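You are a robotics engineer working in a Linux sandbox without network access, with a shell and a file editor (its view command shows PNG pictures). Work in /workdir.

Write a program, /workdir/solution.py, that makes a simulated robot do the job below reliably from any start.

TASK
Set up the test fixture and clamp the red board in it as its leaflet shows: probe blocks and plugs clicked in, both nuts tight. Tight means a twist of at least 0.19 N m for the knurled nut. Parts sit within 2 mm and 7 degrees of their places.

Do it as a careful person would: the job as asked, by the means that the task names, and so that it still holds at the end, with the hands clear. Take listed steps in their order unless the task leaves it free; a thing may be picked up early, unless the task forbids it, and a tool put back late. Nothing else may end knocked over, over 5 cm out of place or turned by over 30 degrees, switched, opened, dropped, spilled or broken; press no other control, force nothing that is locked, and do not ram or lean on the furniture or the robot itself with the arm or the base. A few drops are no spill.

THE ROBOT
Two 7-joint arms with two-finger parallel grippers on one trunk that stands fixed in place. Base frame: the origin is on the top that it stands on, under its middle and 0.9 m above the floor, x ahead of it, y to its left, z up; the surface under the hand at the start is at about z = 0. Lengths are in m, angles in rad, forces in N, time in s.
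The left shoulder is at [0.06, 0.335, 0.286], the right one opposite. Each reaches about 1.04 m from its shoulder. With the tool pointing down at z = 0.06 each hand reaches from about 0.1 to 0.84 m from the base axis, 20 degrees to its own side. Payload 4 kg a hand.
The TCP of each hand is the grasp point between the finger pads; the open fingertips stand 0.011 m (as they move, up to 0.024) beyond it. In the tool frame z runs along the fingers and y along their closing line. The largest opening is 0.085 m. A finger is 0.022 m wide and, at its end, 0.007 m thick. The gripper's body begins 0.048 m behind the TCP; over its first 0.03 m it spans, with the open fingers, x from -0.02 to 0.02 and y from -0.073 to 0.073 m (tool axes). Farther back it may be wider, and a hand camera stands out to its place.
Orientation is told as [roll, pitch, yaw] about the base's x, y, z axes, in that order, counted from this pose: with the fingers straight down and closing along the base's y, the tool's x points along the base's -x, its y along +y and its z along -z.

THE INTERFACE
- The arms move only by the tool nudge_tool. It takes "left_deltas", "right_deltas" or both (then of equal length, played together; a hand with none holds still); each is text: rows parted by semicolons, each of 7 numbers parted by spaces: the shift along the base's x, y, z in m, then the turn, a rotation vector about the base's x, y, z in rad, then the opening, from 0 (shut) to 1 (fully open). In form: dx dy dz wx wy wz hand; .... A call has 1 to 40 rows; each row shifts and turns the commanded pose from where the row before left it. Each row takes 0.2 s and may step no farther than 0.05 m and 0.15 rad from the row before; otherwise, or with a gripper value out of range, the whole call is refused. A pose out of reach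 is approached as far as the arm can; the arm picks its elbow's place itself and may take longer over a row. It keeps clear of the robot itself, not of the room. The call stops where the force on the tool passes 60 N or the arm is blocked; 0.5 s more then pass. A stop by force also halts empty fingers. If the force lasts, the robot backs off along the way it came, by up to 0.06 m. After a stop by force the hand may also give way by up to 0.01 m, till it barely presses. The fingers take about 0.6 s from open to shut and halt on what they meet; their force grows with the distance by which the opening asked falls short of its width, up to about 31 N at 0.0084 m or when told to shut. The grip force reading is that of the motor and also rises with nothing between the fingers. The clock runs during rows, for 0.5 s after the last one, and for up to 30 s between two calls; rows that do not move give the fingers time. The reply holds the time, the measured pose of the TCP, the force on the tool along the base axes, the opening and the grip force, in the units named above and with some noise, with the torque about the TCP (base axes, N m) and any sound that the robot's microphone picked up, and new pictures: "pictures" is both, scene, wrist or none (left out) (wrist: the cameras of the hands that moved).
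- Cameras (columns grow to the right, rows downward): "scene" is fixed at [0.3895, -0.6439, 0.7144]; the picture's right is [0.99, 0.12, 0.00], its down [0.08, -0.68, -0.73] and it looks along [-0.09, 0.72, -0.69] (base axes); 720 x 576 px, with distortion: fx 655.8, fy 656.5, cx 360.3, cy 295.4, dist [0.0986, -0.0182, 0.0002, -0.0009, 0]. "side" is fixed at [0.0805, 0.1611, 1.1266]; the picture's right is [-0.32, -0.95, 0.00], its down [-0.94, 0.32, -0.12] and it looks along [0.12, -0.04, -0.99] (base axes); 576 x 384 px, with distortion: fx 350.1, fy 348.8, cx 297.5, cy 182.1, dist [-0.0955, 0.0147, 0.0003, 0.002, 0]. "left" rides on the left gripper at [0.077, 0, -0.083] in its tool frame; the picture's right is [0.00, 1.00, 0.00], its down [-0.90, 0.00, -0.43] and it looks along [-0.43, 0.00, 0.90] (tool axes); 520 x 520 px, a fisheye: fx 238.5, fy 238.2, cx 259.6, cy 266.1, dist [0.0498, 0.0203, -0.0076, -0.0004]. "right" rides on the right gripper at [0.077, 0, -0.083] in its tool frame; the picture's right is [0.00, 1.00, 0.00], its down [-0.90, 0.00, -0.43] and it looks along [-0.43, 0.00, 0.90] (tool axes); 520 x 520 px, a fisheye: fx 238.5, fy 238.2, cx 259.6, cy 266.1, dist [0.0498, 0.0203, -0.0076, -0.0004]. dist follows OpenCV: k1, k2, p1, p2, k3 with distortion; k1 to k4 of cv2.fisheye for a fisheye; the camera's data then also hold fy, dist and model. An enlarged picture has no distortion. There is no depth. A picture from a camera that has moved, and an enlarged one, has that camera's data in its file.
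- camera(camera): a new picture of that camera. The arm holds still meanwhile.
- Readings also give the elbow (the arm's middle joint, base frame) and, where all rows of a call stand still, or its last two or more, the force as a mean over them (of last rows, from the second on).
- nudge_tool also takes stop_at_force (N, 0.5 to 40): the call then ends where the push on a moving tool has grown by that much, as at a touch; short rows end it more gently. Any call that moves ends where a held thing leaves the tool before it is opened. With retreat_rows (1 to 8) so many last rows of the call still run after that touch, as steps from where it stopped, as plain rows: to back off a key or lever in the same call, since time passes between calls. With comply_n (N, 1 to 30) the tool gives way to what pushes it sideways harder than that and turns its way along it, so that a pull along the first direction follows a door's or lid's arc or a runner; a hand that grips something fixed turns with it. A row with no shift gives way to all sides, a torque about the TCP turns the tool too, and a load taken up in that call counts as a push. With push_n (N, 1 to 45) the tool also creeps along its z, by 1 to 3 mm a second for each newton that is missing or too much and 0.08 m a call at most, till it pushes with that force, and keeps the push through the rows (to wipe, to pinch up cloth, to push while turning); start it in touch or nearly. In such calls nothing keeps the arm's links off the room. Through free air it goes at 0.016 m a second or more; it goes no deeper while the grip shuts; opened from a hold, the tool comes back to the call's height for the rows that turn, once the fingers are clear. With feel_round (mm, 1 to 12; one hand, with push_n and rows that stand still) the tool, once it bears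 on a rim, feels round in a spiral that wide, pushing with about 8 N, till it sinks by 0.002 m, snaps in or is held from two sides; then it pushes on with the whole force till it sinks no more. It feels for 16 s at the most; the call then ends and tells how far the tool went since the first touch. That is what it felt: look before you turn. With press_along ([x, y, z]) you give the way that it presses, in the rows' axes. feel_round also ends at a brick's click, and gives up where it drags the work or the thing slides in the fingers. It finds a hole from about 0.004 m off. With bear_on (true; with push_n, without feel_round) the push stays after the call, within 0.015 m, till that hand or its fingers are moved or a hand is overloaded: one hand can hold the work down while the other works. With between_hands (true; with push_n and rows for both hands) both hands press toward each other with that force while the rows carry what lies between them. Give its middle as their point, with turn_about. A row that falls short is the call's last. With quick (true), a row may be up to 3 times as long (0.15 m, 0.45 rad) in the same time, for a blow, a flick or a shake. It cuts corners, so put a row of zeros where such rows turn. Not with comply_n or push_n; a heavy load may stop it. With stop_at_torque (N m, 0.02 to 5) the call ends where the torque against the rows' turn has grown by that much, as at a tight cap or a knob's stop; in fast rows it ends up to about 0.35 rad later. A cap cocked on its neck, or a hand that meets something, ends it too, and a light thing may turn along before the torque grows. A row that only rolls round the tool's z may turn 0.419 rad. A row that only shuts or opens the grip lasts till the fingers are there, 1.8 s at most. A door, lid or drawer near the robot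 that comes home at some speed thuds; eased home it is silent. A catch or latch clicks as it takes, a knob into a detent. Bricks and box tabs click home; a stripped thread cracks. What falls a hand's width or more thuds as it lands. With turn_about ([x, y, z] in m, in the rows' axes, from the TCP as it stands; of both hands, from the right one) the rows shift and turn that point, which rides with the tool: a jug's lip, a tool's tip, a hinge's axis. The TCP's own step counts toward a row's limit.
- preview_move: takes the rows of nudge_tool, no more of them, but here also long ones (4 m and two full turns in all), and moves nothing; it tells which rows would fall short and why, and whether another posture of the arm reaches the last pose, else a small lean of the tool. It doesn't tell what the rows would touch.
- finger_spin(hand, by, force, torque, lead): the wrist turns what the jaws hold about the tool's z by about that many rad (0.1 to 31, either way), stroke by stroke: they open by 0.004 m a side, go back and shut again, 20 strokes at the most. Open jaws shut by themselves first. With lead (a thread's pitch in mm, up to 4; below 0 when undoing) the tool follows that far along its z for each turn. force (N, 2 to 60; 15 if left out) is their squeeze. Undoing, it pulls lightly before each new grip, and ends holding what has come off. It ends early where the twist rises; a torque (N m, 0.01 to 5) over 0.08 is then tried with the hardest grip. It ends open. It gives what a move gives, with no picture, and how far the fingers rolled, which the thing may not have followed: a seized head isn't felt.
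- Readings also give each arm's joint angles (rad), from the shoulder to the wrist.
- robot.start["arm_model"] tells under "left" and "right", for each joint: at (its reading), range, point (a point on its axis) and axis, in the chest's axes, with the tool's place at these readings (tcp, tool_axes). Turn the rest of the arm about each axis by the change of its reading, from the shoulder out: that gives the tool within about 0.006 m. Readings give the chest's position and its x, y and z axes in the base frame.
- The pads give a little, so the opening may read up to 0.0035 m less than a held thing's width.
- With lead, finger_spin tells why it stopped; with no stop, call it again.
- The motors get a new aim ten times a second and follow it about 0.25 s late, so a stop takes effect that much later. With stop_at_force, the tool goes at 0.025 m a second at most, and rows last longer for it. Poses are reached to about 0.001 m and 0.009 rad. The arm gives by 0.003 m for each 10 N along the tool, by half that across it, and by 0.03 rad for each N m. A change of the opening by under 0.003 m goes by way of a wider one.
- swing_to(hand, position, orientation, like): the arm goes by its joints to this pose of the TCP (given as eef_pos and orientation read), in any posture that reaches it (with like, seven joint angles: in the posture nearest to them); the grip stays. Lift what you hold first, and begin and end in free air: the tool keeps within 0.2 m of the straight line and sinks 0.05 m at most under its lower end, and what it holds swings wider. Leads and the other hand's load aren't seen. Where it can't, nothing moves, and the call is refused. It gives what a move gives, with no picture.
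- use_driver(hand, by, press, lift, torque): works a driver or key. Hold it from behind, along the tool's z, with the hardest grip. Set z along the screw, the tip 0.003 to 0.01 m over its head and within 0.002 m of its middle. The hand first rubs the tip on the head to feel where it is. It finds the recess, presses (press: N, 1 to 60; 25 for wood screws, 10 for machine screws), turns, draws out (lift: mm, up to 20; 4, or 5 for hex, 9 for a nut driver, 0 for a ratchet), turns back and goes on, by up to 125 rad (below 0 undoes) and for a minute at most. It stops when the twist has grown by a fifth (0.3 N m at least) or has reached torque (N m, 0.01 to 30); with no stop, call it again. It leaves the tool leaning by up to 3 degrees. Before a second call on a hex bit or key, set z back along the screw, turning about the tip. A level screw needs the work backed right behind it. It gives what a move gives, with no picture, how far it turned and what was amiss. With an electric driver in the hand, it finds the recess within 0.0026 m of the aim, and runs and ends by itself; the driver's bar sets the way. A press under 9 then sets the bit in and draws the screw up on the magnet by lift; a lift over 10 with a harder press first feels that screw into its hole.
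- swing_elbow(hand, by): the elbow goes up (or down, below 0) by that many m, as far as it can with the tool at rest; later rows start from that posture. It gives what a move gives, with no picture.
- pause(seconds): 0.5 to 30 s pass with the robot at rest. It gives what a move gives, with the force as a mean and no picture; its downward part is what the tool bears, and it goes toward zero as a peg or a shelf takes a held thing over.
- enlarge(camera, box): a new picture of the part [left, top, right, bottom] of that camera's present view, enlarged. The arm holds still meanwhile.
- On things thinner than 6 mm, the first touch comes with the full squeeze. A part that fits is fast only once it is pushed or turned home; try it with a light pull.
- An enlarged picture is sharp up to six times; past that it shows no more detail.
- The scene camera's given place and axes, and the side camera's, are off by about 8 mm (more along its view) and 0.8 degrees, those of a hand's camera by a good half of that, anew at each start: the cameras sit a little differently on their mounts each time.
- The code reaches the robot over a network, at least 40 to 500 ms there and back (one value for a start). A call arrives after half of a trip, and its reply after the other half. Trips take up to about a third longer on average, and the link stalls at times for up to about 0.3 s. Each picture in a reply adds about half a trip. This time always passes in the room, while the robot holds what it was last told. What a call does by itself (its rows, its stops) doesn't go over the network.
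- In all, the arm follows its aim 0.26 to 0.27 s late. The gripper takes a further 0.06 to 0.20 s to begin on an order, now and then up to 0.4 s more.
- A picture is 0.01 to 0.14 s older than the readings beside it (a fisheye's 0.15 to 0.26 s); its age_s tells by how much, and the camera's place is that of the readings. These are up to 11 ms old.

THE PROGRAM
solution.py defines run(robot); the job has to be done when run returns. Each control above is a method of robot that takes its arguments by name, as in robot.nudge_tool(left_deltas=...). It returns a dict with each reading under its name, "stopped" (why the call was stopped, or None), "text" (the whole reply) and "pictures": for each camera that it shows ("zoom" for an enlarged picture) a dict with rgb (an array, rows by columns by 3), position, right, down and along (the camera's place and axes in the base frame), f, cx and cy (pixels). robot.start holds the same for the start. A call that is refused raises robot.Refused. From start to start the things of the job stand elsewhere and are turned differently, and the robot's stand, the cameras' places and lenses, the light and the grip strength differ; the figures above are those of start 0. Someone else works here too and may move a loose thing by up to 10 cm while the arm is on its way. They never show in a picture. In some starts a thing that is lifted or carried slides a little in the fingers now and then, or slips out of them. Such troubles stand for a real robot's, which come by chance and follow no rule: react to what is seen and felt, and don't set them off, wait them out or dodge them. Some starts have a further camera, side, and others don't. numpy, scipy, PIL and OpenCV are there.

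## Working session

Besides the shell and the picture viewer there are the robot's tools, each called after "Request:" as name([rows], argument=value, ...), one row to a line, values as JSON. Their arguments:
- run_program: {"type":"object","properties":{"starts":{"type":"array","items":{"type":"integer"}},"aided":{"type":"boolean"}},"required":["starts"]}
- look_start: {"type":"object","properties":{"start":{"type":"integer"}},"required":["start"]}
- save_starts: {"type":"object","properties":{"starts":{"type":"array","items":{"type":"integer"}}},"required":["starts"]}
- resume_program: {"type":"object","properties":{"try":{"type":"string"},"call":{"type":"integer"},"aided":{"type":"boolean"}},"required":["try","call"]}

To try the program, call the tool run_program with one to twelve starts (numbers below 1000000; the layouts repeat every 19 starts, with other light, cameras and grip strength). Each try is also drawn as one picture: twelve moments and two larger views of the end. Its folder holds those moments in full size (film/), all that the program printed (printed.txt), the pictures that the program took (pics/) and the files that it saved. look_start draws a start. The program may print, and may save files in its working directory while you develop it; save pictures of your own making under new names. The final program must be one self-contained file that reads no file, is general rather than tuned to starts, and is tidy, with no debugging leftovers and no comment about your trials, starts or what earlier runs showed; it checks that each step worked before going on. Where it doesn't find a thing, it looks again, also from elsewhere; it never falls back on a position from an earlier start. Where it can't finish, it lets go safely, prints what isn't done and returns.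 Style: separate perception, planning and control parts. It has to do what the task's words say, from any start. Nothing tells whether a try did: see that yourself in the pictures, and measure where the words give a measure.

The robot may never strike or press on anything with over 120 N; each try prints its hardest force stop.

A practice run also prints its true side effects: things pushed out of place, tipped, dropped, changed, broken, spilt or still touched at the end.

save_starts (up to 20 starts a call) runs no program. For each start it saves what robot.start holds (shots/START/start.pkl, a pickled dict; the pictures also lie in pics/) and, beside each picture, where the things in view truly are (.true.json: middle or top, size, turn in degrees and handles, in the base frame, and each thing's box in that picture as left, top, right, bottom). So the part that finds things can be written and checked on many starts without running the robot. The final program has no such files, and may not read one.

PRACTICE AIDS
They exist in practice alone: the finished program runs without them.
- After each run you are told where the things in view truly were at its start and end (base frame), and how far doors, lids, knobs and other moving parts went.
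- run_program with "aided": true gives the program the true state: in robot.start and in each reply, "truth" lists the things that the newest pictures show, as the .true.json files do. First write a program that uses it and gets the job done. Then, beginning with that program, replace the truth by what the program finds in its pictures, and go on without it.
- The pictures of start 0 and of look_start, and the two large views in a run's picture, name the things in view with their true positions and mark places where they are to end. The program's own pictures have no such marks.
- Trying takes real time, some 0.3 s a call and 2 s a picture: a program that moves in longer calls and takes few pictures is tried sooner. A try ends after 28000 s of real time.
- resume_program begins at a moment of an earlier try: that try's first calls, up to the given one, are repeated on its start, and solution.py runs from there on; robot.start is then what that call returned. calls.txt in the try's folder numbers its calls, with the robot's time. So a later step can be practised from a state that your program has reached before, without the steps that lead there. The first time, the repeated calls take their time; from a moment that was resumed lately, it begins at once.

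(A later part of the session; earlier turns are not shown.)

```bash
cd /workdir; cat src/d_find.py src/d_search.py
```

```text
# ======================================================================================================================
# Perception: measuring the fixture and the parts
# ======================================================================================================================

LIKELY, SURE = 0.27, 0.5


class Chart:
    """A grid of places on the bench between two corners: its rows follow x and its columns y."""

    def __init__(self, low, high, pitch):
        self.low, self.high, self.pitch = np.array(low[:2]), np.array(high[:2]), pitch
        self.shape = tuple(((self.high - self.low) / pitch).astype(int) + 1)

    def places(self, cells, level=0.0):
        flat = self.low + np.asarray(cells) * self.pitch
        return np.concatenate([flat, np.full_like(flat[..., :1], level)], -1)

    def points(self, level=0.0):
        return self.places(np.moveaxis(np.indices(self.shape), 0, -1), level)

    def raised(self, image, eye, level):
        """An image of the chart as seen from the eye, redrawn for things at this level."""
        scale, foot = eye[2] / (eye[2] - level), (eye[:2] - self.low) / self.pitch
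        warp = np.c_[scale * np.eye(2), (1 - scale) * foot[::-1]]
        return cv2.warpAffine(image, warp, self.shape[::-1], flags=cv2.INTER_LINEAR | cv2.WARP_INVERSE_MAP)


def matches(hsv, colour):
    hue, tolerance, *limits = COLOURS[colour]
    within = (hsv[..., 1:] >= limits[::2]) & (hsv[..., 1:] <= limits[1::2])
    return within.all(-1) & (np.abs((hsv[..., 0] - hue + 180) % 360 - 180) <= tolerance)


def spot_fixture(views):
    """The fixture's rough pose, from the colours of its deck and its ledge, and how well they match."""
    chart = Chart((0, -0.7), (0.8, 0.95), 5 * MM)
    patch = Chart((-0.14, -0.14), (0.1401, 0.1401), chart.pitch).points()
    best = Fit(np.eye(4))
    for view in views:
        points = chart.points(0.03)
        hsv, shown = view.colours(points), view.shows(points)
        deck, ledge = ((matches(hsv, colour) & shown).astype(np.float32) for colour in ("deck", "ledge"))
        for yaw in np.radians(np.arange(0, 360, 6)):
            x, y, _ = np.moveaxis(patch @ turn(yaw * Z), -1, 0)
            on_deck, on_ledge = (abs(x) < 0.107) & (abs(y - 0.018) < 0.058), (abs(x) < 0.11) & (abs(y + 0.063) < 0.022)
            score = (cv2.filter2D(deck, -1, (on_deck - 0.5 * ~on_deck) / on_deck.sum())
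                     + cv2.filter2D(ledge, -1, on_ledge / on_ledge.sum())) / 2
            if score.max() > best.score:
                best = Fit(frame(chart.places(np.unravel_index(score.argmax(), score.shape)), turn(yaw * Z)), score.max())
    return best


def around(shape, pose, margin):
    """The corners of a level box that holds the shape with this margin."""
    points = apply(pose, shape.hull)
    return np.array(list(itertools.product(*zip(points.min(0) - margin * (X + Y), points.max(0) + margin * (X + Y)))))


def sought(views, shape, pose, steps, grain, yaws=(0,)):
    """The pose, turned by one of the yaws and shifted by one of the steps, in which the shape matches the views best."""
    poses = [nudged(shape, pose, np.r_[0, 0, 0, 0, 0, yaw]) for yaw in yaws]
    scores = np.array([slide(views, shape, turned, steps, grain) for turned in poses])
    best, step = np.unravel_index(scores.argmax(), scores.shape)
    return shifted(poses[best], steps[step])


def overhead(wide, tiles, chart):
    """One view, as of a camera that looks straight down on the chart, from the enlarged tiles of a wide picture.

    Each tile has its own exposure, which is matched to that of the wide picture.
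    """
    eye, size = wide.eye, chart.shape[::-1]
    total, weights = np.zeros((*chart.shape, 3), np.float32), np.zeros(chart.shape, np.float32)
    corners = np.array([(0.2, 0.2), (0.2, 0.8), (0.8, 0.8), (0.8, 0.2)], np.float32) * len(wide.rgb)
    spots = np.moveaxis(np.mgrid[10:len(wide.rgb):8, 10:len(wide.rgb):8], 0, -1).astype(float)
    ramp = np.minimum(np.arange(len(wide.rgb)), np.arange(len(wide.rgb))[::-1]).clip(0, 25).astype(np.float32)
    for tile in tiles:
        own, seen = tile.sample(tile.rgb, spots) + 1.0, wide.sample(wide.rgb, wide.project(eye + tile.rays(spots))) + 1.0
        bright = (seen.min(-1) >= np.percentile(seen.min(-1), 60)) & (seen.max(-1) > 0.4 * wide.white.max())
        gain = np.median((seen / own)[bright], axis=0) if bright.any() else np.ones(3)
        cells = (tile.on_level(corners, 0)[:, :2] - chart.low) / chart.pitch
        warp = cv2.getPerspectiveTransform(corners, cells[:, ::-1].astype(np.float32))
        weight = cv2.warpPerspective(np.minimum.outer(ramp, ramp), warp, size)
        total += cv2.warpPerspective(tile.rgb * gain.astype(np.float32), warp, size) * weight[..., None]
        weights += weight
    cy, cx = (eye[:2] - chart.low) / chart.pitch
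    picture = {"position": eye, "right": Y, "down": X, "along": -Z, "f": eye[2] / chart.pitch, "cx": cx, "cy": cy,
               "rgb": (total / (weights[..., None] + 1e-6)).clip(0, 255).astype(np.uint8)}
    return View(picture, cover=wide.cover, white=wide.white, filled=weights > 4)


def fit_fixture(views, pose, reach):
    """The fixture's pose on the bench: near the given one or, if it fits much better there, anywhere within reach."""
    freedom = np.array([0.002, 0.002, 0.12 * MM, 0.0005, 0.0005, 0.004 + reach])
    near = refine(views, FIXTURE, pose, freedom, 3 * MM)
    if near.score > SURE + 0.1:
        return near
    far = refine(views, FIXTURE, sought(views, FIXTURE, pose, grid(reach, reach / 8), reach / 8), freedom, 3 * MM)
    return far if far.score > near.score + 0.08 else near


def calibrate(groups, fixture):
    """From one group of views of the fixture for each camera: how the cameras sit on their mounts, the fixture's pose,
    and how many of the views showed it."""
    def unpack(values):
        mounts = [frame(v[:3] * 4 * MM, turn(v[3:] * 0.007)) for v in values[3:].reshape(-1, 6)]
        return mounts, levelled(fixture @ frame([*values[:2] * 0.02, 0], turn(Z * values[2] * 0.1)))

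    def misses(values):
        mounts, pose = unpack(values)
        return np.concatenate([values] + [o.moved(o.view.pose @ inverse(o.view.given @ mounts[k]) @ pose) * weight
                                          for k, o, weight in seen])

    values = np.zeros(3 + 6 * len(groups))
    for reach in (20 * MM, 6 * MM):
        (mounts, pose), seen = unpack(values), []
        for k, view in [(k, view) for k, group in enumerate(groups) for view in group]:
            view.pose = view.given @ mounts[k]
            start = sought([view], FIXTURE, pose, grid(reach, reach / 8), reach / 8, np.arange(-2, 3) * reach)
            fit = refine([view], FIXTURE, start, np.array([0.005, 0.005, 0.005, 0.01, 0.01, 0.03]), 4 * MM)
            if fit.score > 0.5 and fit.count > 0.4 * len(FIXTURE.points):
                outline = Outline(view, FIXTURE, fit.pose)
                seen.append((k, outline, view.pixel_size(pose[:3, 3]) / (0.3 * MM) * np.sqrt(6 / len(outline.points))))
        values = least_squares(misses, values, loss="soft_l1", f_scale=2).x
    return (*unpack(values), len(seen))


def fit_loose(views, kind, pose, reach):
    """The pose of a loose part, starting within reach of the given one.  It is taken to lie flat if that fits as well."""
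    shape, spin = kind.shape, 0 if kind.round else 0.1
    start = sought(views, shape, pose, grid(reach, 1 * MM), 1 * MM) if reach else pose
    if kind.large:
        start = refine(views, shape, start, np.array([0.005, 0.005, 0.008, 0.15, 0.15, 0.1]), 8 * MM).pose
    free = refine(views, shape, start, np.array([0.003, 0.003, 0.003, 0.1, 0.1, spin]), 2.5 * MM, pose[:3, :3])
    up = free.pose[2, :3]
    rest = unit(up * [1, 1, 0]) if kind.round and abs(up[2]) < 0.7 else np.sign(up) * (np.abs(up) == np.abs(up).max())
    level = min((0, LEDGE * MM, DECK * MM), key=lambda height: abs(height - kind.level(free.pose)))
    flat = shape.resting(free.pose[:3, :3] @ turn_onto(rest, up), *apply(free.pose, shape.middle)[:2], level)
    borne = not level or abs(distance_from(views[-1].cover + [(BENCH, np.eye(4))], apply(flat, shape.hull)).min()) < 1.5 * MM
    if borne and gap(flat, free.pose)[0] < 4 * MM:
        flat = refine(views, shape, flat, np.array([0.002, 0.002, 0.001, 0, 0, 0.05 if rest[2] < 0.7 else spin]), 1.5 * MM)
        if flat.score > free.score - 0.08:
            return Fit(shifted(flat.pose, (level - kind.level(flat.pose)) * Z), flat.score, flat.count)
    return free


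def lies_flat(kind, pose):
    """Whether a part rests squarely on the bench itself."""
    up = np.abs(pose[2, :3])
    return (up.max() > 0.999 or kind.round and up[2] < 0.02) and kind.level(pose) < 1 * MM


def colour_share(views, kind, colour, pose):
    """How much of a part at this pose has the colour.  A block or plug on its head shows it only round its dark foot."""
    foot, top, length, width = np.array(kind.hold) * MM
    inside = np.array(list(itertools.product((-1, 0, 1), repeat=3))) * (0.44 if kind.clicks and tilt(pose) > 2 else 0.28)
    points = inside * [0.17, 0.09, 0] + 3 * MM * Z if kind is BOARD else kind.core + inside * [length, width, top - foot]
    points = apply(pose, points)
    found = [matches(view.colours(points), colour)[view.shows(points)] for view in views]
    return np.concatenate([[False], *found]).mean()


def placings(views, kind, rotation, seed, grain, count):
    """The (score, pose) pairs, well apart, in which a part with this rotation matches the views best near the seed."""
    pose = frame(seed - rotation @ kind.core, rotation)
    level = kind.level(pose)
    levels = (0, TRAY * MM) if level < 0.02 else (0, level - 3 * MM, level + 3 * MM)
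    flat = grid(7 * grain, grain)
    steps = np.vstack([flat + (other - level) * Z for other in levels])
    scores = slide(views[:3], kind.shape, pose, steps, grain) * (1 - 0.1 * (length_of(steps[:, :2]) / (7 * grain)) ** 2)
    for _ in range(count):
        best = scores.argmax()
        yield scores[best], shifted(pose, steps[best])
        scores[length_of(steps[:, :2] - steps[best, :2]) < 3 * grain] = 0


def recognise(views, kind, colour, seed):
    """The best fit of a part near the seed, in any of the ways in which it can lie.  Its colour counts in its score."""
    grain, spin = (3 * MM, np.pi / 24) if kind.large else (1.6 * MM, np.pi / 10)
    best = Fit(np.eye(4))
    for way in ("standing", "lying", "leaning"):
        if way == "leaning":
            rotations = [pose[:3, :3] @ turn(0.25 * side * axis) for side in SIDES for axis in (X, Y) if best.score > 0.2
                         for pose in (best.pose, best.pose @ frame(rotation=turn(np.pi * Z)))[:1 + (kind.yaws == 1)]]
        else:
            rotations = [turn(yaw * Z) @ rest for rest in (kind.rests if way == "lying" else [np.eye(3)])
                         for yaw in np.arange(0, 6.28 / (kind.yaws if abs(rest[2, 2]) > 0.5 else 1), spin)]
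        trials = [trial for rotation in rotations
                  for trial in placings(views, kind, rotation, seed, grain, 3 if len(rotations) < 3 else 1)]
        for score, pose in sorted(trials, key=lambda trial: -trial[0])[:3]:
            share = 0.5 + 0.5 * min(1, colour_share(views, kind, colour, pose) / 0.6)
            if 1.4 * score * share > max(best.score, LIKELY):
                fit = fit_loose(views, kind, pose, 0)
                best = max(best, Fit(fit.pose, fit.score * share, fit.count), key=lambda f: f.score)
        if best.score > (SURE if way == "standing" else (SURE + LIKELY) / 2):
            break
    return best


def fit_tumbled(views, kind, seed):
    """The best fit of a part that may lie at any angle near the seed, but not inside the things that cover the views."""
    grain, spin, lowest = (3 * MM, 0.17, 0.36) if kind.large else (1.8 * MM, 0.35, -1)
    heights = np.linspace(lowest, 1, 160 if kind.round else 40 if kind.large else 70)
    axes = [turn(2.4 * k * Z) @ [np.sqrt(1 - z * z), 0, z] for k, z in enumerate(heights)]
    solids = views[-1].cover + [(BENCH, np.eye(4))]
    steps = np.vstack([grid(6 * grain, grain) + 1.5 * k * grain * Z for k in range(-3, 4)])
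    free, trials = distance_from(solids, seed + steps) > 4 * MM, []
    for axis, yaw in itertools.product(axes, np.arange(0, 6.28 / kind.yaws, spin)):
        rotation = turn_onto(Z, axis) @ turn(yaw * Z)
        pose = frame(seed - rotation @ kind.core, rotation)
        scores = slide(views, kind.shape, pose, steps, grain) * free
        trials.append((scores.max(), shifted(pose, steps[scores.argmax()])))
    trials = [pose for _, pose in sorted(trials, key=lambda trial: -trial[0])
              if distance_from(solids, apply(pose, kind.shape.hull)).min() > -3 * grain]
    fits = [fit_loose(views, kind, pose, 0) for pose in trials[:20]]
    most = max([fit.count for fit in fits], default=0)
    return max(fits, key=lambda fit: fit.score * min(fit.count, 0.8 * most), default=Fit(np.eye(4)))


def confirm(views, kind, colour, pose):
    """The fit of a part in close views, where it is thought to have this pose.

    It may lie otherwise, or the other way round.  The score is nil if the last view shows that it has gone.
    """
    best = fit_loose(views, kind, pose, 8 * MM)
    if best.score < SURE:
        best = max(best, recognise(views, kind, colour, apply(pose, kind.core)), key=lambda fit: fit.score)
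    if best.score < kind.fair + 0.05 * (not lies_flat(kind, best.pose)):
        other = fit_tumbled(views, kind, apply(pose, kind.core))
        if other.score > max(best.score + 0.05, kind.fair):
            best = other
    turned = kind.reversed(best.pose)
    for start in (turned, shifted(turned, (kind.level(best.pose) - kind.level(turned)) * Z)):
        other = fit_loose(views, kind, start, 0)
        if other.outdoes(best):
            best = other
    latest = refine(views[-1:], kind.shape, best.pose, np.array([0.001, 0.001, 0, 0, 0, 0]), 2.5 * MM)
    if latest.score < LIKELY or COLOURS[colour][2] > 0.2 and colour_share(views[-1:], kind, colour, best.pose) < 0.2:
        best.score = 0.0
    return best


def fit_instead(views, kind, colour, supposed, fit):
    """The fit of a look-alike, if the views show it rather than the supposed kind of part with this fit; or else None.

    A pin differs from a post by no more than its tip, so that decides between the two.
    """
    starts = fit.pose, recognise(views, kind, colour, apply(fit.pose, kind.core)).pose
    other = max((fit_loose(views, kind, start, 0) for start in starts), key=lambda each: each.score)
    if {kind, supposed} != {PIN, POST} or gap(other.pose, fit.pose)[0] > 4 * MM:
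        return other if other.outdoes(fit) else None
    tip = max((rate([view.behind(POST.shape, pose @ frame(-0.8 * MM * Z)) for view in views], PIN_TIP, pose)
               for pose in (fit.pose, other.pose)), key=lambda each: each.score)
    return other if tip.count > 25 and (tip.score > 0.45 if kind is PIN else tip.score < 0.25) else None


def fit_held(view, kind, pose, tool):
    """The pose of a held part, which is thought to have this one.  It can have shifted or turned between the pads.

    One view hardly tells how far it is along the line of sight: a large shift is rather taken for a slide downward.
    """
    def merit(fit):
        moved = apply(fit.pose, kind.core) - apply(pose, kind.core)
        doubt = min(0.2, 60 * length_of(moved[:2])) + 12 * abs(moved[2]) + 1.2 * gap(fit.pose, pose)[1]
        return fit.score * min(fit.count, near.count) * (1 - doubt)

    level = unit(tool[:3, 1] * [1, 1, 0])
    axes = np.array([np.cross(level, Z), level, Z]).T
    freedom = np.array([0.002, 0.001, 0.0001, 0.003, 0.03 if kind.large else 0.008, 0.004])
    near = refine([view], kind.shape, pose, freedom, 2.5 * MM, axes)
    if near.score > SURE + 0.05 and gap(near.pose, pose)[0] < 2 * MM:
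        return near
    swings = [frame(tool[:3, 3], turn(level * swing)) @ shifted(pose, -tool[:3, 3]) for swing in np.arange(-3, 4) * 0.1]
    slides = np.outer(np.arange(-12, 13) * MM, axes[:, 0]), np.outer(np.arange(16) * MM, -Z)
    starts = [sought([view], kind.shape, swung, steps, 1 * MM) for swung in swings for steps in slides]
    return max(near, *(refine([view], kind.shape, start, freedom, 2.5 * MM, axes) for start in starts), key=merit)


def fit_seated(views, kind, seat):
    """The fit of a part that is to be in its seat, with no score if it stands the other way round.

    A small part keeps the seat's height: standing too high shows as standing beside.
    """
    freedom = (2, 2, 2, 30, 30, 15) if kind.large else (1, 1, 0, 3, 3, 0 if kind.round else 5)
    fit, other = (refine(views, kind.shape, pose, 0.001 * np.array(freedom), (4 if kind.large else 2.5) * MM)
                  for pose in (seat, kind.reversed(seat)))
    return Fit(fit.pose) if other.outdoes(fit) else fit


# ======================================================================================================================
# Perception: searching the bench
# ======================================================================================================================

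def find_furnishings(views, middle, fixture):
    """The things that stand round the fixture, as (shape, pose) pairs."""
    found = [(FIXTURE, fixture)]
    for shape, place, stance, reach in FURNISHINGS:
        start, steps = frame(apply(middle, place), stance), grid(reach, 0.006)
        steps = steps[distance_from(found, apply(start, shape.middle) + steps) > 0.4 * np.ptp(shape.hull, axis=0)[:2].min()]
        start = sought(views, shape, start, steps, 0.006, np.arange(-9, 10) * 0.05 if shape is not SPOOL else [0])
        fit = refine(views, shape, start, np.array([0.01, 0.01, 0.001, 0.002, 0.01, 0.05]), 0.01)
        if fit.score > LIKELY:
            found.append((shape, fit.pose))
    return found[1:] + [(LEAFLET_STAND, pose) for shape, pose in found if shape is LEAFLET]


# The order of the search: large and plainly coloured things first, so that their details are not taken for parts.
FAMILIES = [[(BOARD, "red")], [(PLATE, "dark")], [(PLUG, "purple")], [(BLOCK, "red")], [(BLOCK, "blue")],
            [(BLOCK, "orange")], [(BLOCK, "yellow"), (NUT, "yellow")], [(SLEEVE, "black")],
            [(PIN, "steel"), (POST, "white")], [(PLUG, "white")]]
PALE = FAMILIES[-2] + FAMILIES[-1]


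def patchiness(mask, blur):
    """How much each place of the mask is the middle of a patch of this size, rather than of a line or a wide field."""
    smooth = cv2.GaussianBlur(mask, (0, 0), blur)
    xx, xy, yy = (cv2.Sobel(smooth, -1, *order, scale=-blur ** 2 / 4) for order in ((2, 0), (1, 1), (0, 2)))
    return (xx + yy - np.hypot(xx - yy, 2 * xy)).clip(0)


@dataclass
class Sighting:
    belief: float
    sort: tuple
    pose: np.ndarray


class Search:
    """Overhead views of a chart, searched for parts among the known things.  At the doubts none was found before."""

    LEVELS = np.array([6, 12, 18, 24, 30, 37, 44, 52, 62, 75, 90]) * MM

    def __init__(self, views, chart, known, doubts):
        self.views, self.chart = views, Chart(chart.low, chart.high, 3 * chart.pitch)
        self.known, self.doubts = list(known), doubts
        self.layers, points, rough = [], self.chart.points(), self.chart.points()[::3, ::3]
        for view in views:
            view.cover += [(shape, pose) for shape, pose in known if shape is LEAFLET_STAND]
            weight = np.clip((0.72 - np.linalg.norm(rough - view.eye, axis=-1)) / 0.25, 0, 1) * view.shows(rough, 2 * MM)
            weight = cv2.erode(cv2.resize(weight.astype(np.float32), self.chart.shape[::-1]), np.ones((5, 5)))
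            grey = cv2.GaussianBlur(np.log(view.rgb.mean(2, dtype=np.float32) + 25), (0, 0), 1.2)
            sharp = np.clip((np.abs(cv2.Laplacian(grey, -1)) - 0.003) / 0.005, 0, 1)
            hsv = view.colours(points)
            bench = cv2.blur(matches(hsv, "pale").astype(np.float32), (21, 21))
            self.layers.append((view.eye, hsv, cv2.blur(sharp, (3, 3))[::3, ::3].copy(), bench, weight))
            view.cover += known

    def seeds(self, colour, size):
        """The (vote, point) pairs, best first, at which the views agree on a patch of this colour and about this radius.

        Pale things are told from the pale bench by their sharp edges, and the plate's dark handle by the pane round it.
        """
        window = np.ones([2 * int(size / self.chart.pitch) + 1] * 2)
        totals = np.zeros((len(self.LEVELS), *self.chart.shape, 2), np.float32)
        for eye, hsv, sharp, bench, weight in self.layers:
            mask = matches(hsv, colour).astype(np.float32)
            if colour == "pale":
                mask = np.maximum(sharp * cv2.erode(mask, np.ones((3, 3))), mask * (bench < 0.4))
            else:
                mask = cv2.morphologyEx(mask, cv2.MORPH_CLOSE, window[:len(window) // 2, :len(window) // 2])
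            patches = patchiness(mask * (weight > 0), 0.75 * size / self.chart.pitch)
            ground = cv2.blur(matches(hsv, "pane").astype(np.float32), (31, 31)) if colour == "dark" else bench
            layer = np.dstack([patches * (0.3 + 0.7 * ground) * weight, weight])
            for total, level in zip(totals, self.LEVELS):
                total += self.chart.raised(layer, eye, level)
        votes = totals[..., 0] / (totals[..., 1] + 0.5) * (1 - 5 * self.LEVELS[:, None, None])
        best, levels = votes.max(0), self.LEVELS[votes.argmax(0)]
        peaks = zip(*np.nonzero((best >= cv2.dilate(best, window)) & (best > 0.012)))
        return [(best[cell], self.chart.places(cell, levels[cell])) for cell in sorted(peaks, key=lambda cell: -best[cell])]

    def nearest(self, point, radius):
        """The views that show the point best, cut down to its surroundings."""
        views = [view for view in self.views if view.shows(point + 8 * MM * Z + grid(0.01, 0.01)).mean() > 0.6]
        return [view.around(point, radius) for view in sorted(views, key=lambda view: np.linalg.norm(view.eye - point))[:4]]

    def credit(self, fit, kind):
        """How far a fit is believed: less if it is mostly hidden, not upright, sunk in, afloat, or in doubt."""
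        core, hull = apply(fit.pose, kind.core), apply(fit.pose, kind.shape.hull)
        support = min(hull[:, 2].min(), distance_from(self.known, hull).min())
        flaws = (0.04 * (tilt(fit.pose) > 0.1) + 0.08 * (support < -3.5 * MM) + 0.2 * (support > 6 * MM)
                 + 0.1 * sum(length_of(core - doubt) < 0.012 for doubt in self.doubts))
        return (fit.score * min(1, fit.count / len(kind.shape.points)) - flaws) * (distance_from(self.known, core) > 1 * MM)

    def is_free(self, seed):
        """Whether a part can be at the seed: not in a known thing, nor over a spool, whose label looks like a part."""
        return all(distance_from([(shape, pose)], seed * [1, 1, shape is not SPOOL]) > 4 * MM
                   for shape, pose in self.known if shape not in (LARGE_TRAY, SMALL_TRAY))

    def on_top(self, seed):
        """The seed of a wide patch, whose level is hard to tell, raised out of the known things."""
        return next((point for point in seed + np.outer(np.arange(20) * 4 * MM, Z)
                     if distance_from(self.known, point + grid(0.015, 0.015)).min() > 4 * MM), seed)

    def sight(self, family, count):
        """Sightings of a family of look-alikes at the best seeds, until so many are found."""
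        kind, colour = family[0]
        size = {BOARD: 0.055, PLATE: 0.018, PLUG: 0.015, BLOCK: 0.012}.get(kind, 0.009)
        seeds = self.seeds("pale" if family[0] in PALE else colour, size)
        if kind is BOARD:
            seeds = [(vote, self.on_top(seed)) for vote, seed in seeds]
        likely, sure, least_vote = 0, 0, 0
        for vote, seed in itertools.islice(((vote, seed) for vote, seed in seeds if self.is_free(seed)), 7 + 3 * count):
            if sure >= count or likely >= count and vote < 0.5 * least_vote:
                break
            views = self.nearest(seed, 0.025 + kind.shape.reach)
            fits = [(recognise(views, *sort, seed), sort) for sort in family]
            if family[0] not in PALE and vote > 0.05 and all(fit.score < (LIKELY + SURE) / 2 for fit, _ in fits):
                fits += [(fit_tumbled(views, sort[0], seed), sort) for sort in family]
            fit, sort = max(fits, key=lambda pair: pair[0].score)
            belief = self.credit(fit, sort[0])
            if belief > LIKELY:
                yield Sighting(belief, sort, fit.pose)
                likely, sure, least_vote = likely + 1, sure + (belief > SURE), vote
                self.known += [(sort[0].shape, fit.pose)] * int(belief > (LIKELY + SURE) / 2)

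    def find(self, wanted):
        """Sightings of the wanted parts, best first."""
        sightings = []
        for family in FAMILIES:
            sorts = [part.sort for part in wanted if part.sort in family]
            if sorts:
                sightings += self.sight([sort for sort in family if sort in sorts], len(sorts))
        return sorted(sightings, key=lambda sighting: -sighting.belief)
```

```bash
cd /workdir; sed -n 1,330p src/e_plan.py
```

```text
# ======================================================================================================================
# Planning: the arm's reach, room for the hand, grips and routes
# ======================================================================================================================

UPPER_ARM, FOREARM, HAND = 0.4208, 0.3143, 0.3095
FULL_OPENING, HALF_PAD = 0.085, 0.011
PLAY_TO_TAKE, PLAY_TO_LEAVE = 9 * MM, 5 * MM
HOVER, STANDOFF, LOOKOUT = 0.05, 0.012, 0.3
ROW_SHIFT, ROW_TURN = 0.04, 0.13
# Costs of plans, in which a handy grip with ample room costs next to nothing.
QUARTER_TURN, NO_WAY = 3.7, 14
TOOL_DOWN = np.diag([1.0, -1.0, -1.0])
CAMERA = frame([0.077, 0, -0.083], turn(-0.4462 * Y) @ turn(Z * np.pi / 2))
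# The part of the bench that is surveyed, about the fixture's y.  The room beyond it is taken to be occupied.
WORK_AREA = np.array([(-0.07, -0.48, 0), (0.66, 0.48, 0)])
BEYOND = Shape(boxes=[(700, 950 * a, 0, 400, 1000, 600) for a in SIDES] + [(1000, 0, 0, 400, 440, 2400)], pitch=5000)
MAST = Shape(rounds=[(0, 0, 0, 110, 72), (-30, 0, 0, 800, 45)], pitch=50)
OWN_BASE, OTHER_BASE = (Shape(rounds=[(0, 0, 0, 220, 48), (0, 0, 220, top, 62)], pitch=50) for top in (340, 450))
LINKS = [Shape(rounds=[(0, 0, -50, length / MM + 50, 55)], pitch=50) for length in (UPPER_ARM, FOREARM, HAND)]
HAND_BULK = Shape(rounds=[(0, 0, -170, 25, 105)], pitch=50)
# The robot refuses to bring these balls, which fill the fully open gripper, into the columns of its trunk and arms.
GUARD = np.array([(0, 43, 1, 15), (0, -43, 1, 15), (0, 58, -45, 17), (0, -58, -45, 17), (0, 0, -88, 52)]) * MM
COLUMNS = np.array([(0, 0, 45), (65, 333, 53), (65, -333, 53)]) * MM


def fingertip(width):
    """How far the fingertips stand beyond the TCP at this opening."""
    return np.sqrt(0.0575 ** 2 - (width / 2 - 0.0055) ** 2) - 0.033


def fingers(width):
    """The pieces of the gripper that stand in its own camera's view, in the tool's frame."""
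    half, tip = width / 2 / MM, fingertip(width) / MM
    return Shape(boxes=[(0, 0, -100, -48, 42, 150)]
                 + [(0, a * (half + 6.5), tip - 43, tip, 22.5, 13.5) for a in SIDES]
                 + [(0, a * (half + 20), -70, tip - 37, 40, 39) for a in SIDES], pitch=50)


OPEN_FINGERS = fingers(FULL_OPENING)


def hand_balls(width, held=None):
    """Balls that fill the hand and what it holds, in the tool's frame: rows of x, y, z, radius and the wanted margin."""
    half, tip = width / 2 / MM, fingertip(width) / MM
    balls = [(0, 0, -68, 22, 12), (-38, 0, -97, 19, 15), (52, 0, -100, 19, 15), (83, 0, -97, 22, 15)]
    balls += [(0, 0, z, 40, 18) for z in (-125, -165, -205)] + [(0, 0, z, 53, 20) for z in (-260, -310)]
    for a in SIDES:
        balls += [(x, a * (half + 3.5), tip - back, 3.5, 1.5) for x in (-7.5, 0, 7.5) for back in (3.5, 10)]
        balls += [(x, a * (half + 6.5), tip - back, 6.5, 3) for x in (-5, 5) for back in (12, 20, 28, 36)]
        balls += [(x, a * (half + 18), tip - 50, 13, 5) for x in (-4, 4)]
        balls += [(0, a * (half / 2 + 35), -52, 18, 10), (0, a * 48, -77, 21, 12), (60, a * 26, -150, 23, 15)]
    balls = np.array(balls) * MM
    if held is None:
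        return balls
    shape, in_hand = held
    points = apply(in_hand, shape.points[::max(1, len(shape.points) // 40)])
    return np.vstack([balls, np.c_[points, np.tile([0, 0.015], (len(points), 1))]])


def carried(poses, points):
    """The points of the tool's frame at each of the poses."""
    return points @ poses[:, :3, :3].transpose(0, 2, 1) + poses[:, None, :3, 3]


def room(solids, centres, radii, margins):
    """The least clearance of each set of balls from the solids, as a share of the wanted margin."""
    clearance = np.full(centres.shape[:-1], np.inf)
    for shape, pose in solids:
        near = np.linalg.norm(centres - apply(pose, shape.middle), axis=-1) < shape.reach + radii + 3 * margins
        if near.any():
            distance = shape.distance(apply(inverse(pose), centres[near])) - np.broadcast_to(radii, near.shape)[near]
            clearance[near] = np.minimum(clearance[near], distance)
    return (clearance / margins).min(-1)


class Arm:
    """An arm with its elbow up.  Its state is its wrist's pan, radius and height, and the tool's lean (two) and spin."""

    # The hard and the comfortable range of the upper arm's lift, the elbow's bend and the wrist's twist, bend and roll.
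    LIMITS = np.array([(0.04, 0.25, 1.6, 2.0), (0.22, 0.55, 2.3, 2.48), (-2.0, -1.3, 1.3, 2.0), (0.12, 0.4, 1.75, 1.98),
                       (-2.9, -2.5, 2.5, 2.9)]).T

    def __init__(self, shoulder):
        self.shoulder, self.outward = shoulder, np.sign(shoulder[1])

    def joints(self, poses):
        """The pan, and the five angles that LIMITS lists, for each of the poses."""
        wrist = poses[:, :3, 3] - HAND * poses[:, :3, 2] - self.shoulder
        pan = heading(wrist)
        bend = np.arccos(np.clip(((wrist ** 2).sum(1) - UPPER_ARM ** 2 - FOREARM ** 2) / (2 * UPPER_ARM * FOREARM), -1, 1))
        lift = (np.arctan2(np.hypot(wrist[:, 0], wrist[:, 1]), wrist[:, 2])
                - np.arctan2(FOREARM * np.sin(bend), UPPER_ARM + FOREARM * np.cos(bend)))
        tool = Rotation.from_euler("ZY", np.c_[pan, lift + bend]).inv().as_matrix() @ poses[:, :3, :3]
        return pan, np.c_[lift, bend, heading(tool[:, :, 2]), np.arccos(np.clip(tool[:, 2, 2], -1, 1)),
                          np.arctan2(-tool[:, 2, 1], tool[:, 2, 0])]

    def strain(self, poses):
        """How far the joints leave their comfortable range, or the arm nears the robot's body: 1 is the limit."""
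        pan, angles = self.joints(poses)
        lowest, low, high, highest = self.LIMITS
        gaps = length_of(carried(poses, GUARD[:, :3])[..., None, :2] - COLUMNS[:, :2]) - COLUMNS[:, 2] - GUARD[:, 3:]
        return np.c_[(low - angles) / (low - lowest), (angles - high) / (highest - high),
                     (-self.outward * pan - 1.4) / 0.3, 1.4 - 100 * gaps.min((1, 2))].clip(0).max(1)

    def elbows(self, poses):
        pan, angles = self.joints(poses)
        lift = angles[:, 0]
        return self.shoulder + UPPER_ARM * np.c_[np.sin(lift) * np.cos(pan), np.sin(lift) * np.sin(pan), np.cos(lift)]

    def solids(self, pose, elbow=None):
        """This arm as an obstacle to the other one."""
        elbow = self.elbows(pose[None])[0] if elbow is None else elbow
        points = [self.shoulder, elbow, apply(pose, -HAND * Z), pose[:3, 3]]
        return [(HAND_BULK, pose)] + [(link, frame(a, turn_onto(Z, unit(b - a))))
                                      for link, a, b in zip(LINKS, points, points[1:])]

    def room(self, poses, balls, solids):
        elbows, wrists = self.elbows(poses)[:, None], carried(poses, -HAND * Z[None])
        shares = np.array([0.25, 0.5, 0.75])[:, None]
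        links = np.hstack([elbows + shares * 0.7 * (self.shoulder - elbows), elbows, elbows + shares * (wrists - elbows)])
        sizes = np.vstack([balls[:, 3:], np.tile([0.055, 0.05], (links.shape[1], 1))])
        return room(solids, np.hstack([carried(poses, balls[:, :3]), links]), *sizes.T)

    def cost(self, poses, balls, solids):
        """The cost of standing at each of the poses: infinite where the arm cannot or the hand has no room."""
        strain = self.strain(poses)
        cost = np.where(strain < 1, strain ** 2, np.inf)
        if (strain < 1).any():
            free = self.room(poses[strain < 1], balls, solids)
            cost[strain < 1] += np.where(free > 0.15, 2 * (1 - free).clip(0) ** 2, np.inf)
        return cost

    def state(self, pose):
        wrist = apply(pose, -HAND * Z) - self.shoulder
        rotation = turn(-heading(wrist) * Z) @ pose[:3, :3]
        lean, (_, _, twist, _, roll) = turn_onto(-Z, rotation[:, 2]), self.joints(pose[None])[1][0]
        spin = np.unwrap([-twist - roll, heading(lean.T @ rotation[:, 0])])[1]
        return np.r_[heading(wrist), np.hypot(*wrist[:2]), wrist[2], turn_vector(lean)[:2], spin]

    def poses(self, states):
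        pan, radius, height, lean_x, lean_y, spin = states.T
        poses = np.tile(np.eye(4), (len(states), 1, 1))
        poses[:, :3, :3] = (Rotation.from_rotvec(np.outer(pan, Z)) * Rotation.from_rotvec(np.c_[lean_x, lean_y, 0 * pan])
                            * Rotation.from_rotvec(np.outer(spin, Z))).as_matrix() @ TOOL_DOWN
        poses[:, :3, 3] = self.shoulder + np.c_[radius * np.cos(pan), radius * np.sin(pan), height] + HAND * poses[:, :3, 2]
        return poses

    def aloft(self, pans, radii, spins):
        """Poses with the tool pointing down, high enough to clear all that stands on the bench.  Pans count outward."""
        return self.poses(np.array([(self.outward * pan, radius, LOOKOUT + HAND - self.shoulder[2], 0, 0, spin)
                                    for pan, radius, spin in itertools.product(pans, radii, spins)]))

    def lookouts(self, solids):
        """The poses aloft that have ample room, within the widest range through which the arm can swing freely."""
        poses = self.aloft(np.arange(-1.34, 1.6, 0.22), (0.41, 0.48), (-2.2, -1.5, -0.7, 0.7, 1.5, 2.2))
        free = (self.room(poses, hand_balls(FULL_OPENING), solids) > 1.5).reshape(-1, 12)
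        ranges = np.cumsum(free.sum(1) < 3)
        return poses[(free & (ranges == np.bincount(ranges).argmax())[:, None]).ravel()]

    def parks(self, solids):
        """The poses in which the arm can wait, from inside to as far out as the solids let it swing."""
        poses = self.aloft(np.arange(-1.2, 1.6, 0.1), [0.41], (-1.6, 0, 1.6))
        free = (self.room(poses, hand_balls(FULL_OPENING), solids) > 1).reshape(-1, 3)
        free[0] = True
        return poses[(free & np.minimum.accumulate(free.any(1))[:, None]).ravel()]

    def path(self, stops):
        """Poses one row apart through the states.  The upper arm leans no less on the way than at its ends."""
        stops = np.array(stops)
        states = np.vstack([np.linspace(a, b, 25) for a, b in zip(stops, stops[1:])])
        lift = min(self.LIMITS[1, 0], *self.joints(self.poses(stops[[0, -1]]))[1][:, 0])
        farthest = max(0.715, *np.hypot(*stops[[0, -1], 1:3].T))
        rise = states[:, 2] - UPPER_ARM * np.cos(lift)
        states[:, 1] = np.clip(states[:, 1], UPPER_ARM * np.sin(lift) + np.sqrt((FOREARM ** 2 - rise ** 2).clip(0)),
                               np.sqrt(farthest ** 2 - states[:, 2] ** 2))
        poses = self.poses(states)
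        shifts = np.linalg.norm(np.diff(poses[:, :3, 3], axis=0), axis=1)
        turns = Rotation.from_matrix(poses[1:, :3, :3] @ poses[:-1, :3, :3].transpose(0, 2, 1)).magnitude()
        rows = np.r_[0, np.cumsum(np.maximum(shifts / ROW_SHIFT, turns / ROW_TURN) + 1e-9)]
        marks = np.linspace(0, rows[-1], int(rows[-1]) + 2)[1:]
        return self.poses(np.array([np.interp(marks, rows, column) for column in states.T]).T)

    def ascent(self, pose, rise, righting):
        """States that lead straight up from the pose, and take back that share of the tool's lean on the way."""
        lean = righting * turn_vector(turn_onto(pose[:3, 2], -Z))
        return [self.state(frame(pose[:3, 3] + share * rise * Z, turn(share ** 2 * lean) @ pose[:3, :3]))
                for share in np.linspace(0, 1, 4 if righting else 2)]

    def routes(self, start, goal, rises, swerve, righting):
        """Ways up, across and down, at several heights.  They rise by the given amounts at least."""
        for height, inward in itertools.product((0, 0.1, 0.135, 0.17, 0.21, 0.27, 0.32), (False, True)):
            up, down = (self.ascent(pose, max(rise, height - pose[2, 3]), righting)
                        for pose, rise in zip((start, goal), rises))
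            ends = np.array([up[-1], down[-1]])
            ends[:, 1] = 0.42 if inward else ends[:, 1]
            yield self.path([*up, ends[0], ends.mean(0) + swerve * np.eye(6)[0], ends[1], *down[::-1]])

    def route(self, start, goal, balls, solids):
        """The cheapest way from the start to the goal, or None.  Close to them it may be as tight as it is there.

        If need be, the tool is righted for the crossing, and the crossing bends inward or to one side.
        """
        best, least, limit = None, np.inf, 0.1 + max(1, self.strain(start[None])[0])
        balls = np.c_[balls[:, :4], balls[:, 4].clip(0.025)]
        tight = np.array([self.room(np.array([end, shifted(end, 0.015 * Z)]), balls, solids).min() for end in (start, goal)])
        for swerve, righting in itertools.product((0, -0.3, 0.3), (0, 1, 0.5)):
            for poses in self.routes(start, goal, 0.025 * np.clip(1 - tight, 0, 1), swerve, righting):
                strain = self.strain(poses)
                cost = 0.03 * len(poses) + (strain ** 2).mean()
                if strain.max() < limit and cost < least:
                    checks = np.vstack([poses, (poses + np.vstack([start[None], poses[:-1]])) / 2])
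                    away = length_of(checks[:, None, :2, 3] - [start[:2, 3], goal[:2, 3]])
                    needed = np.minimum((tight + 10 * away).min(1), np.clip(tight.min(), 0.05, 0.3)) - 0.05
                    free = self.room(checks, balls, solids)
                    cost += 3 * ((1 - free).clip(0) ** 2).sum()
                    if (free >= needed).all() and cost < least:
                        best, least = poses, cost
            if best is not None:
                break
        return best


def equals(kind, pose):
    """The poses in which a part of this kind lies as it does in the given one."""
    return np.array([pose @ frame(rotation=turn(Z * 2 * np.pi * k / kind.yaws)) for k in range(kind.yaws)])


def restings(kind, rotation, spot):
    """The poses, a twelfth of a turn apart, in which a part with this tilt rests on a spot of the bench."""
    return np.array([kind.shape.resting(turn(Z * k * np.pi / 6) @ rotation, *spot) for k in range(12)])


@dataclass
class Grip:
    """The tool's pose in the part's frame, the width between the pads, the opening before, and how poor the grip is.

    short is how far above its seat the part has to be let go, because the fingers reach so far down on it.
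    """
    tool: np.ndarray
    width: float
    opening: float
    cost: float
    short: float


def faces(kind, up, endwise, askew):
    """The ways to close on a part: the closing line, the thickness, points of the face that the pads meet, and a cost.

    endwise adds the ends of a lying part, and askew the ways across its corners.
    """
    foot, top, length, width = np.array(kind.hold) * MM
    if kind.round:
        ways = [(turn(Z * (heading(up) + k * np.pi / 12)) @ X, width, 0, 0) for k in range(24)]
    else:
        ways = [(a * Y, width, min(length, 16 * MM), 0) for a in SIDES]
        ways += [(a * X, length, min(width, 16 * MM), 0.3) for a in SIDES if kind is not PLATE or abs(up[1]) > 0.2]
    for closing, thickness, span, cost in ways:
        yield closing, thickness, np.array([u * np.cross(Z, closing) + z * Z for z in np.linspace(foot, top, 9)
                                            for u in np.linspace(-span / 2, span / 2, 7)]), cost
    if endwise:
        for a in SIDES:
            yield a * Z, np.ptp(kind.shape.hull[:, 2]), kind.shape.middle + grid(3 * MM, 1.5 * MM), 0.5
    if askew and not kind.large:
        for k in range(24):
            closing = turn(up * k * np.pi / 12) @ turn_onto(Z, up) @ X
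            spread = (kind.shape.hull - kind.core) @ closing
            middle = kind.core + closing * (spread.min() + spread.max()) / 2
            yield closing, np.ptp(spread), middle + grid(3 * MM, 1.5 * MM, np.cross(up, closing), up), 1.5


def pad_place(face, across, back, floors, offsets):
    """Where the fingertips cover most of the face and stay above the floors, which are (up, level) pairs.

    Returns the middle of the fingertips' edge and the share of the face that the pads cover.
    """
    tips = face.mean(0) + np.outer(offsets, across)
    depths = [(tips @ up - HALF_PAD * abs(across @ up) - level) / (back @ up) for up, level in floors]
    tips -= np.outer(np.min(depths, axis=0), back)
    away = face - tips[:, None]
    shares = (np.clip((HALF_PAD - np.abs(away @ across)) / (3 * MM), 0, 1) * np.clip(away @ back / (3 * MM), 0, 1)).mean(1)
    best = np.argmax(shares - 4 * np.abs(offsets))
    return tips[best], shares[best]


def grips(kind, pose, goal, seating, cramped):
    """The grips by which a part can be taken from its pose and be seated, or else be laid down, as in the goal.

    For a cramped place there are also grips with less play, off the middle, shallow enough to clear a rim, and askew.
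    """
    ups = pose[2, :3], goal[2, :3]
    short = 4 * MM if seating and kind in (PIN, POST) and ups[0][2] < 0.7 else 0
    floors = [(up, (kind.shape.hull @ up).min() + 1.2 * MM) for up in ups]
    if seating or ups[0][2] > 0.7:
        floors.append((Z, kind.floor * MM - short))
    centred = seating and kind is NUT
    manners = [(floors, np.zeros(1) if centred else np.arange(-5, 6) * 2 * MM)]
    if cramped:
        manners += [(floors, np.array([a * 6 * MM])) for a in SIDES if not centred]
        shallow = max((TRAY + 1.5) * MM - pose[2, 3], kind.core @ ups[0] - 2 * MM)
        manners += [(floors + [(ups[0], shallow)], manners[0][1])]
    endwise = kind.round and max(abs(up[2]) for up in ups) < 0.3
    for closing, thickness, face, cost in faces(kind, ups[0], endwise, cramped and not seating):
        if abs(closing @ ups[0]) > (0.45 if abs(ups[0][2]) > 0.8 else 0.2) or abs(closing @ ups[1]) > 0.2:
            continue
        for lean in [0] if centred else np.radians(np.arange(-63, 64, 9)):
            back = turn(closing * lean) @ unit(ups[1] - (ups[1] @ closing) * closing)
            across, leans = np.cross(back, closing), np.arccos(np.clip([back @ up for up in ups], -1, 1))
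            for manner in manners if leans.max() < 1.12 else []:
                tip, share = pad_place(face, across, back, *manner)
                tool = frame(tip + fingertip(thickness) * back, np.array([across, closing, -back]).T)
                flaws = cost + 0.6 * leans[0] ** 2 + 1.2 * leans[1] ** 2 + 2 * (1 - share) ** 2
                if share > 0.2:
                    yield Grip(tool, thickness, thickness + PLAY_TO_TAKE, flaws, short)
                if share > 0.2 and cramped:
                    yield Grip(tool, thickness, thickness + PLAY_TO_LEAVE, flaws + 0.4, short)


@dataclass
class Transfer:
    """How an arm takes a part from where it lies to a goal, which is its seat or else a place on the bench."""
    arm: Arm
    seating: bool
    grip: Grip
    pick: np.ndarray
    goal: np.ndarray
    cost: float
```

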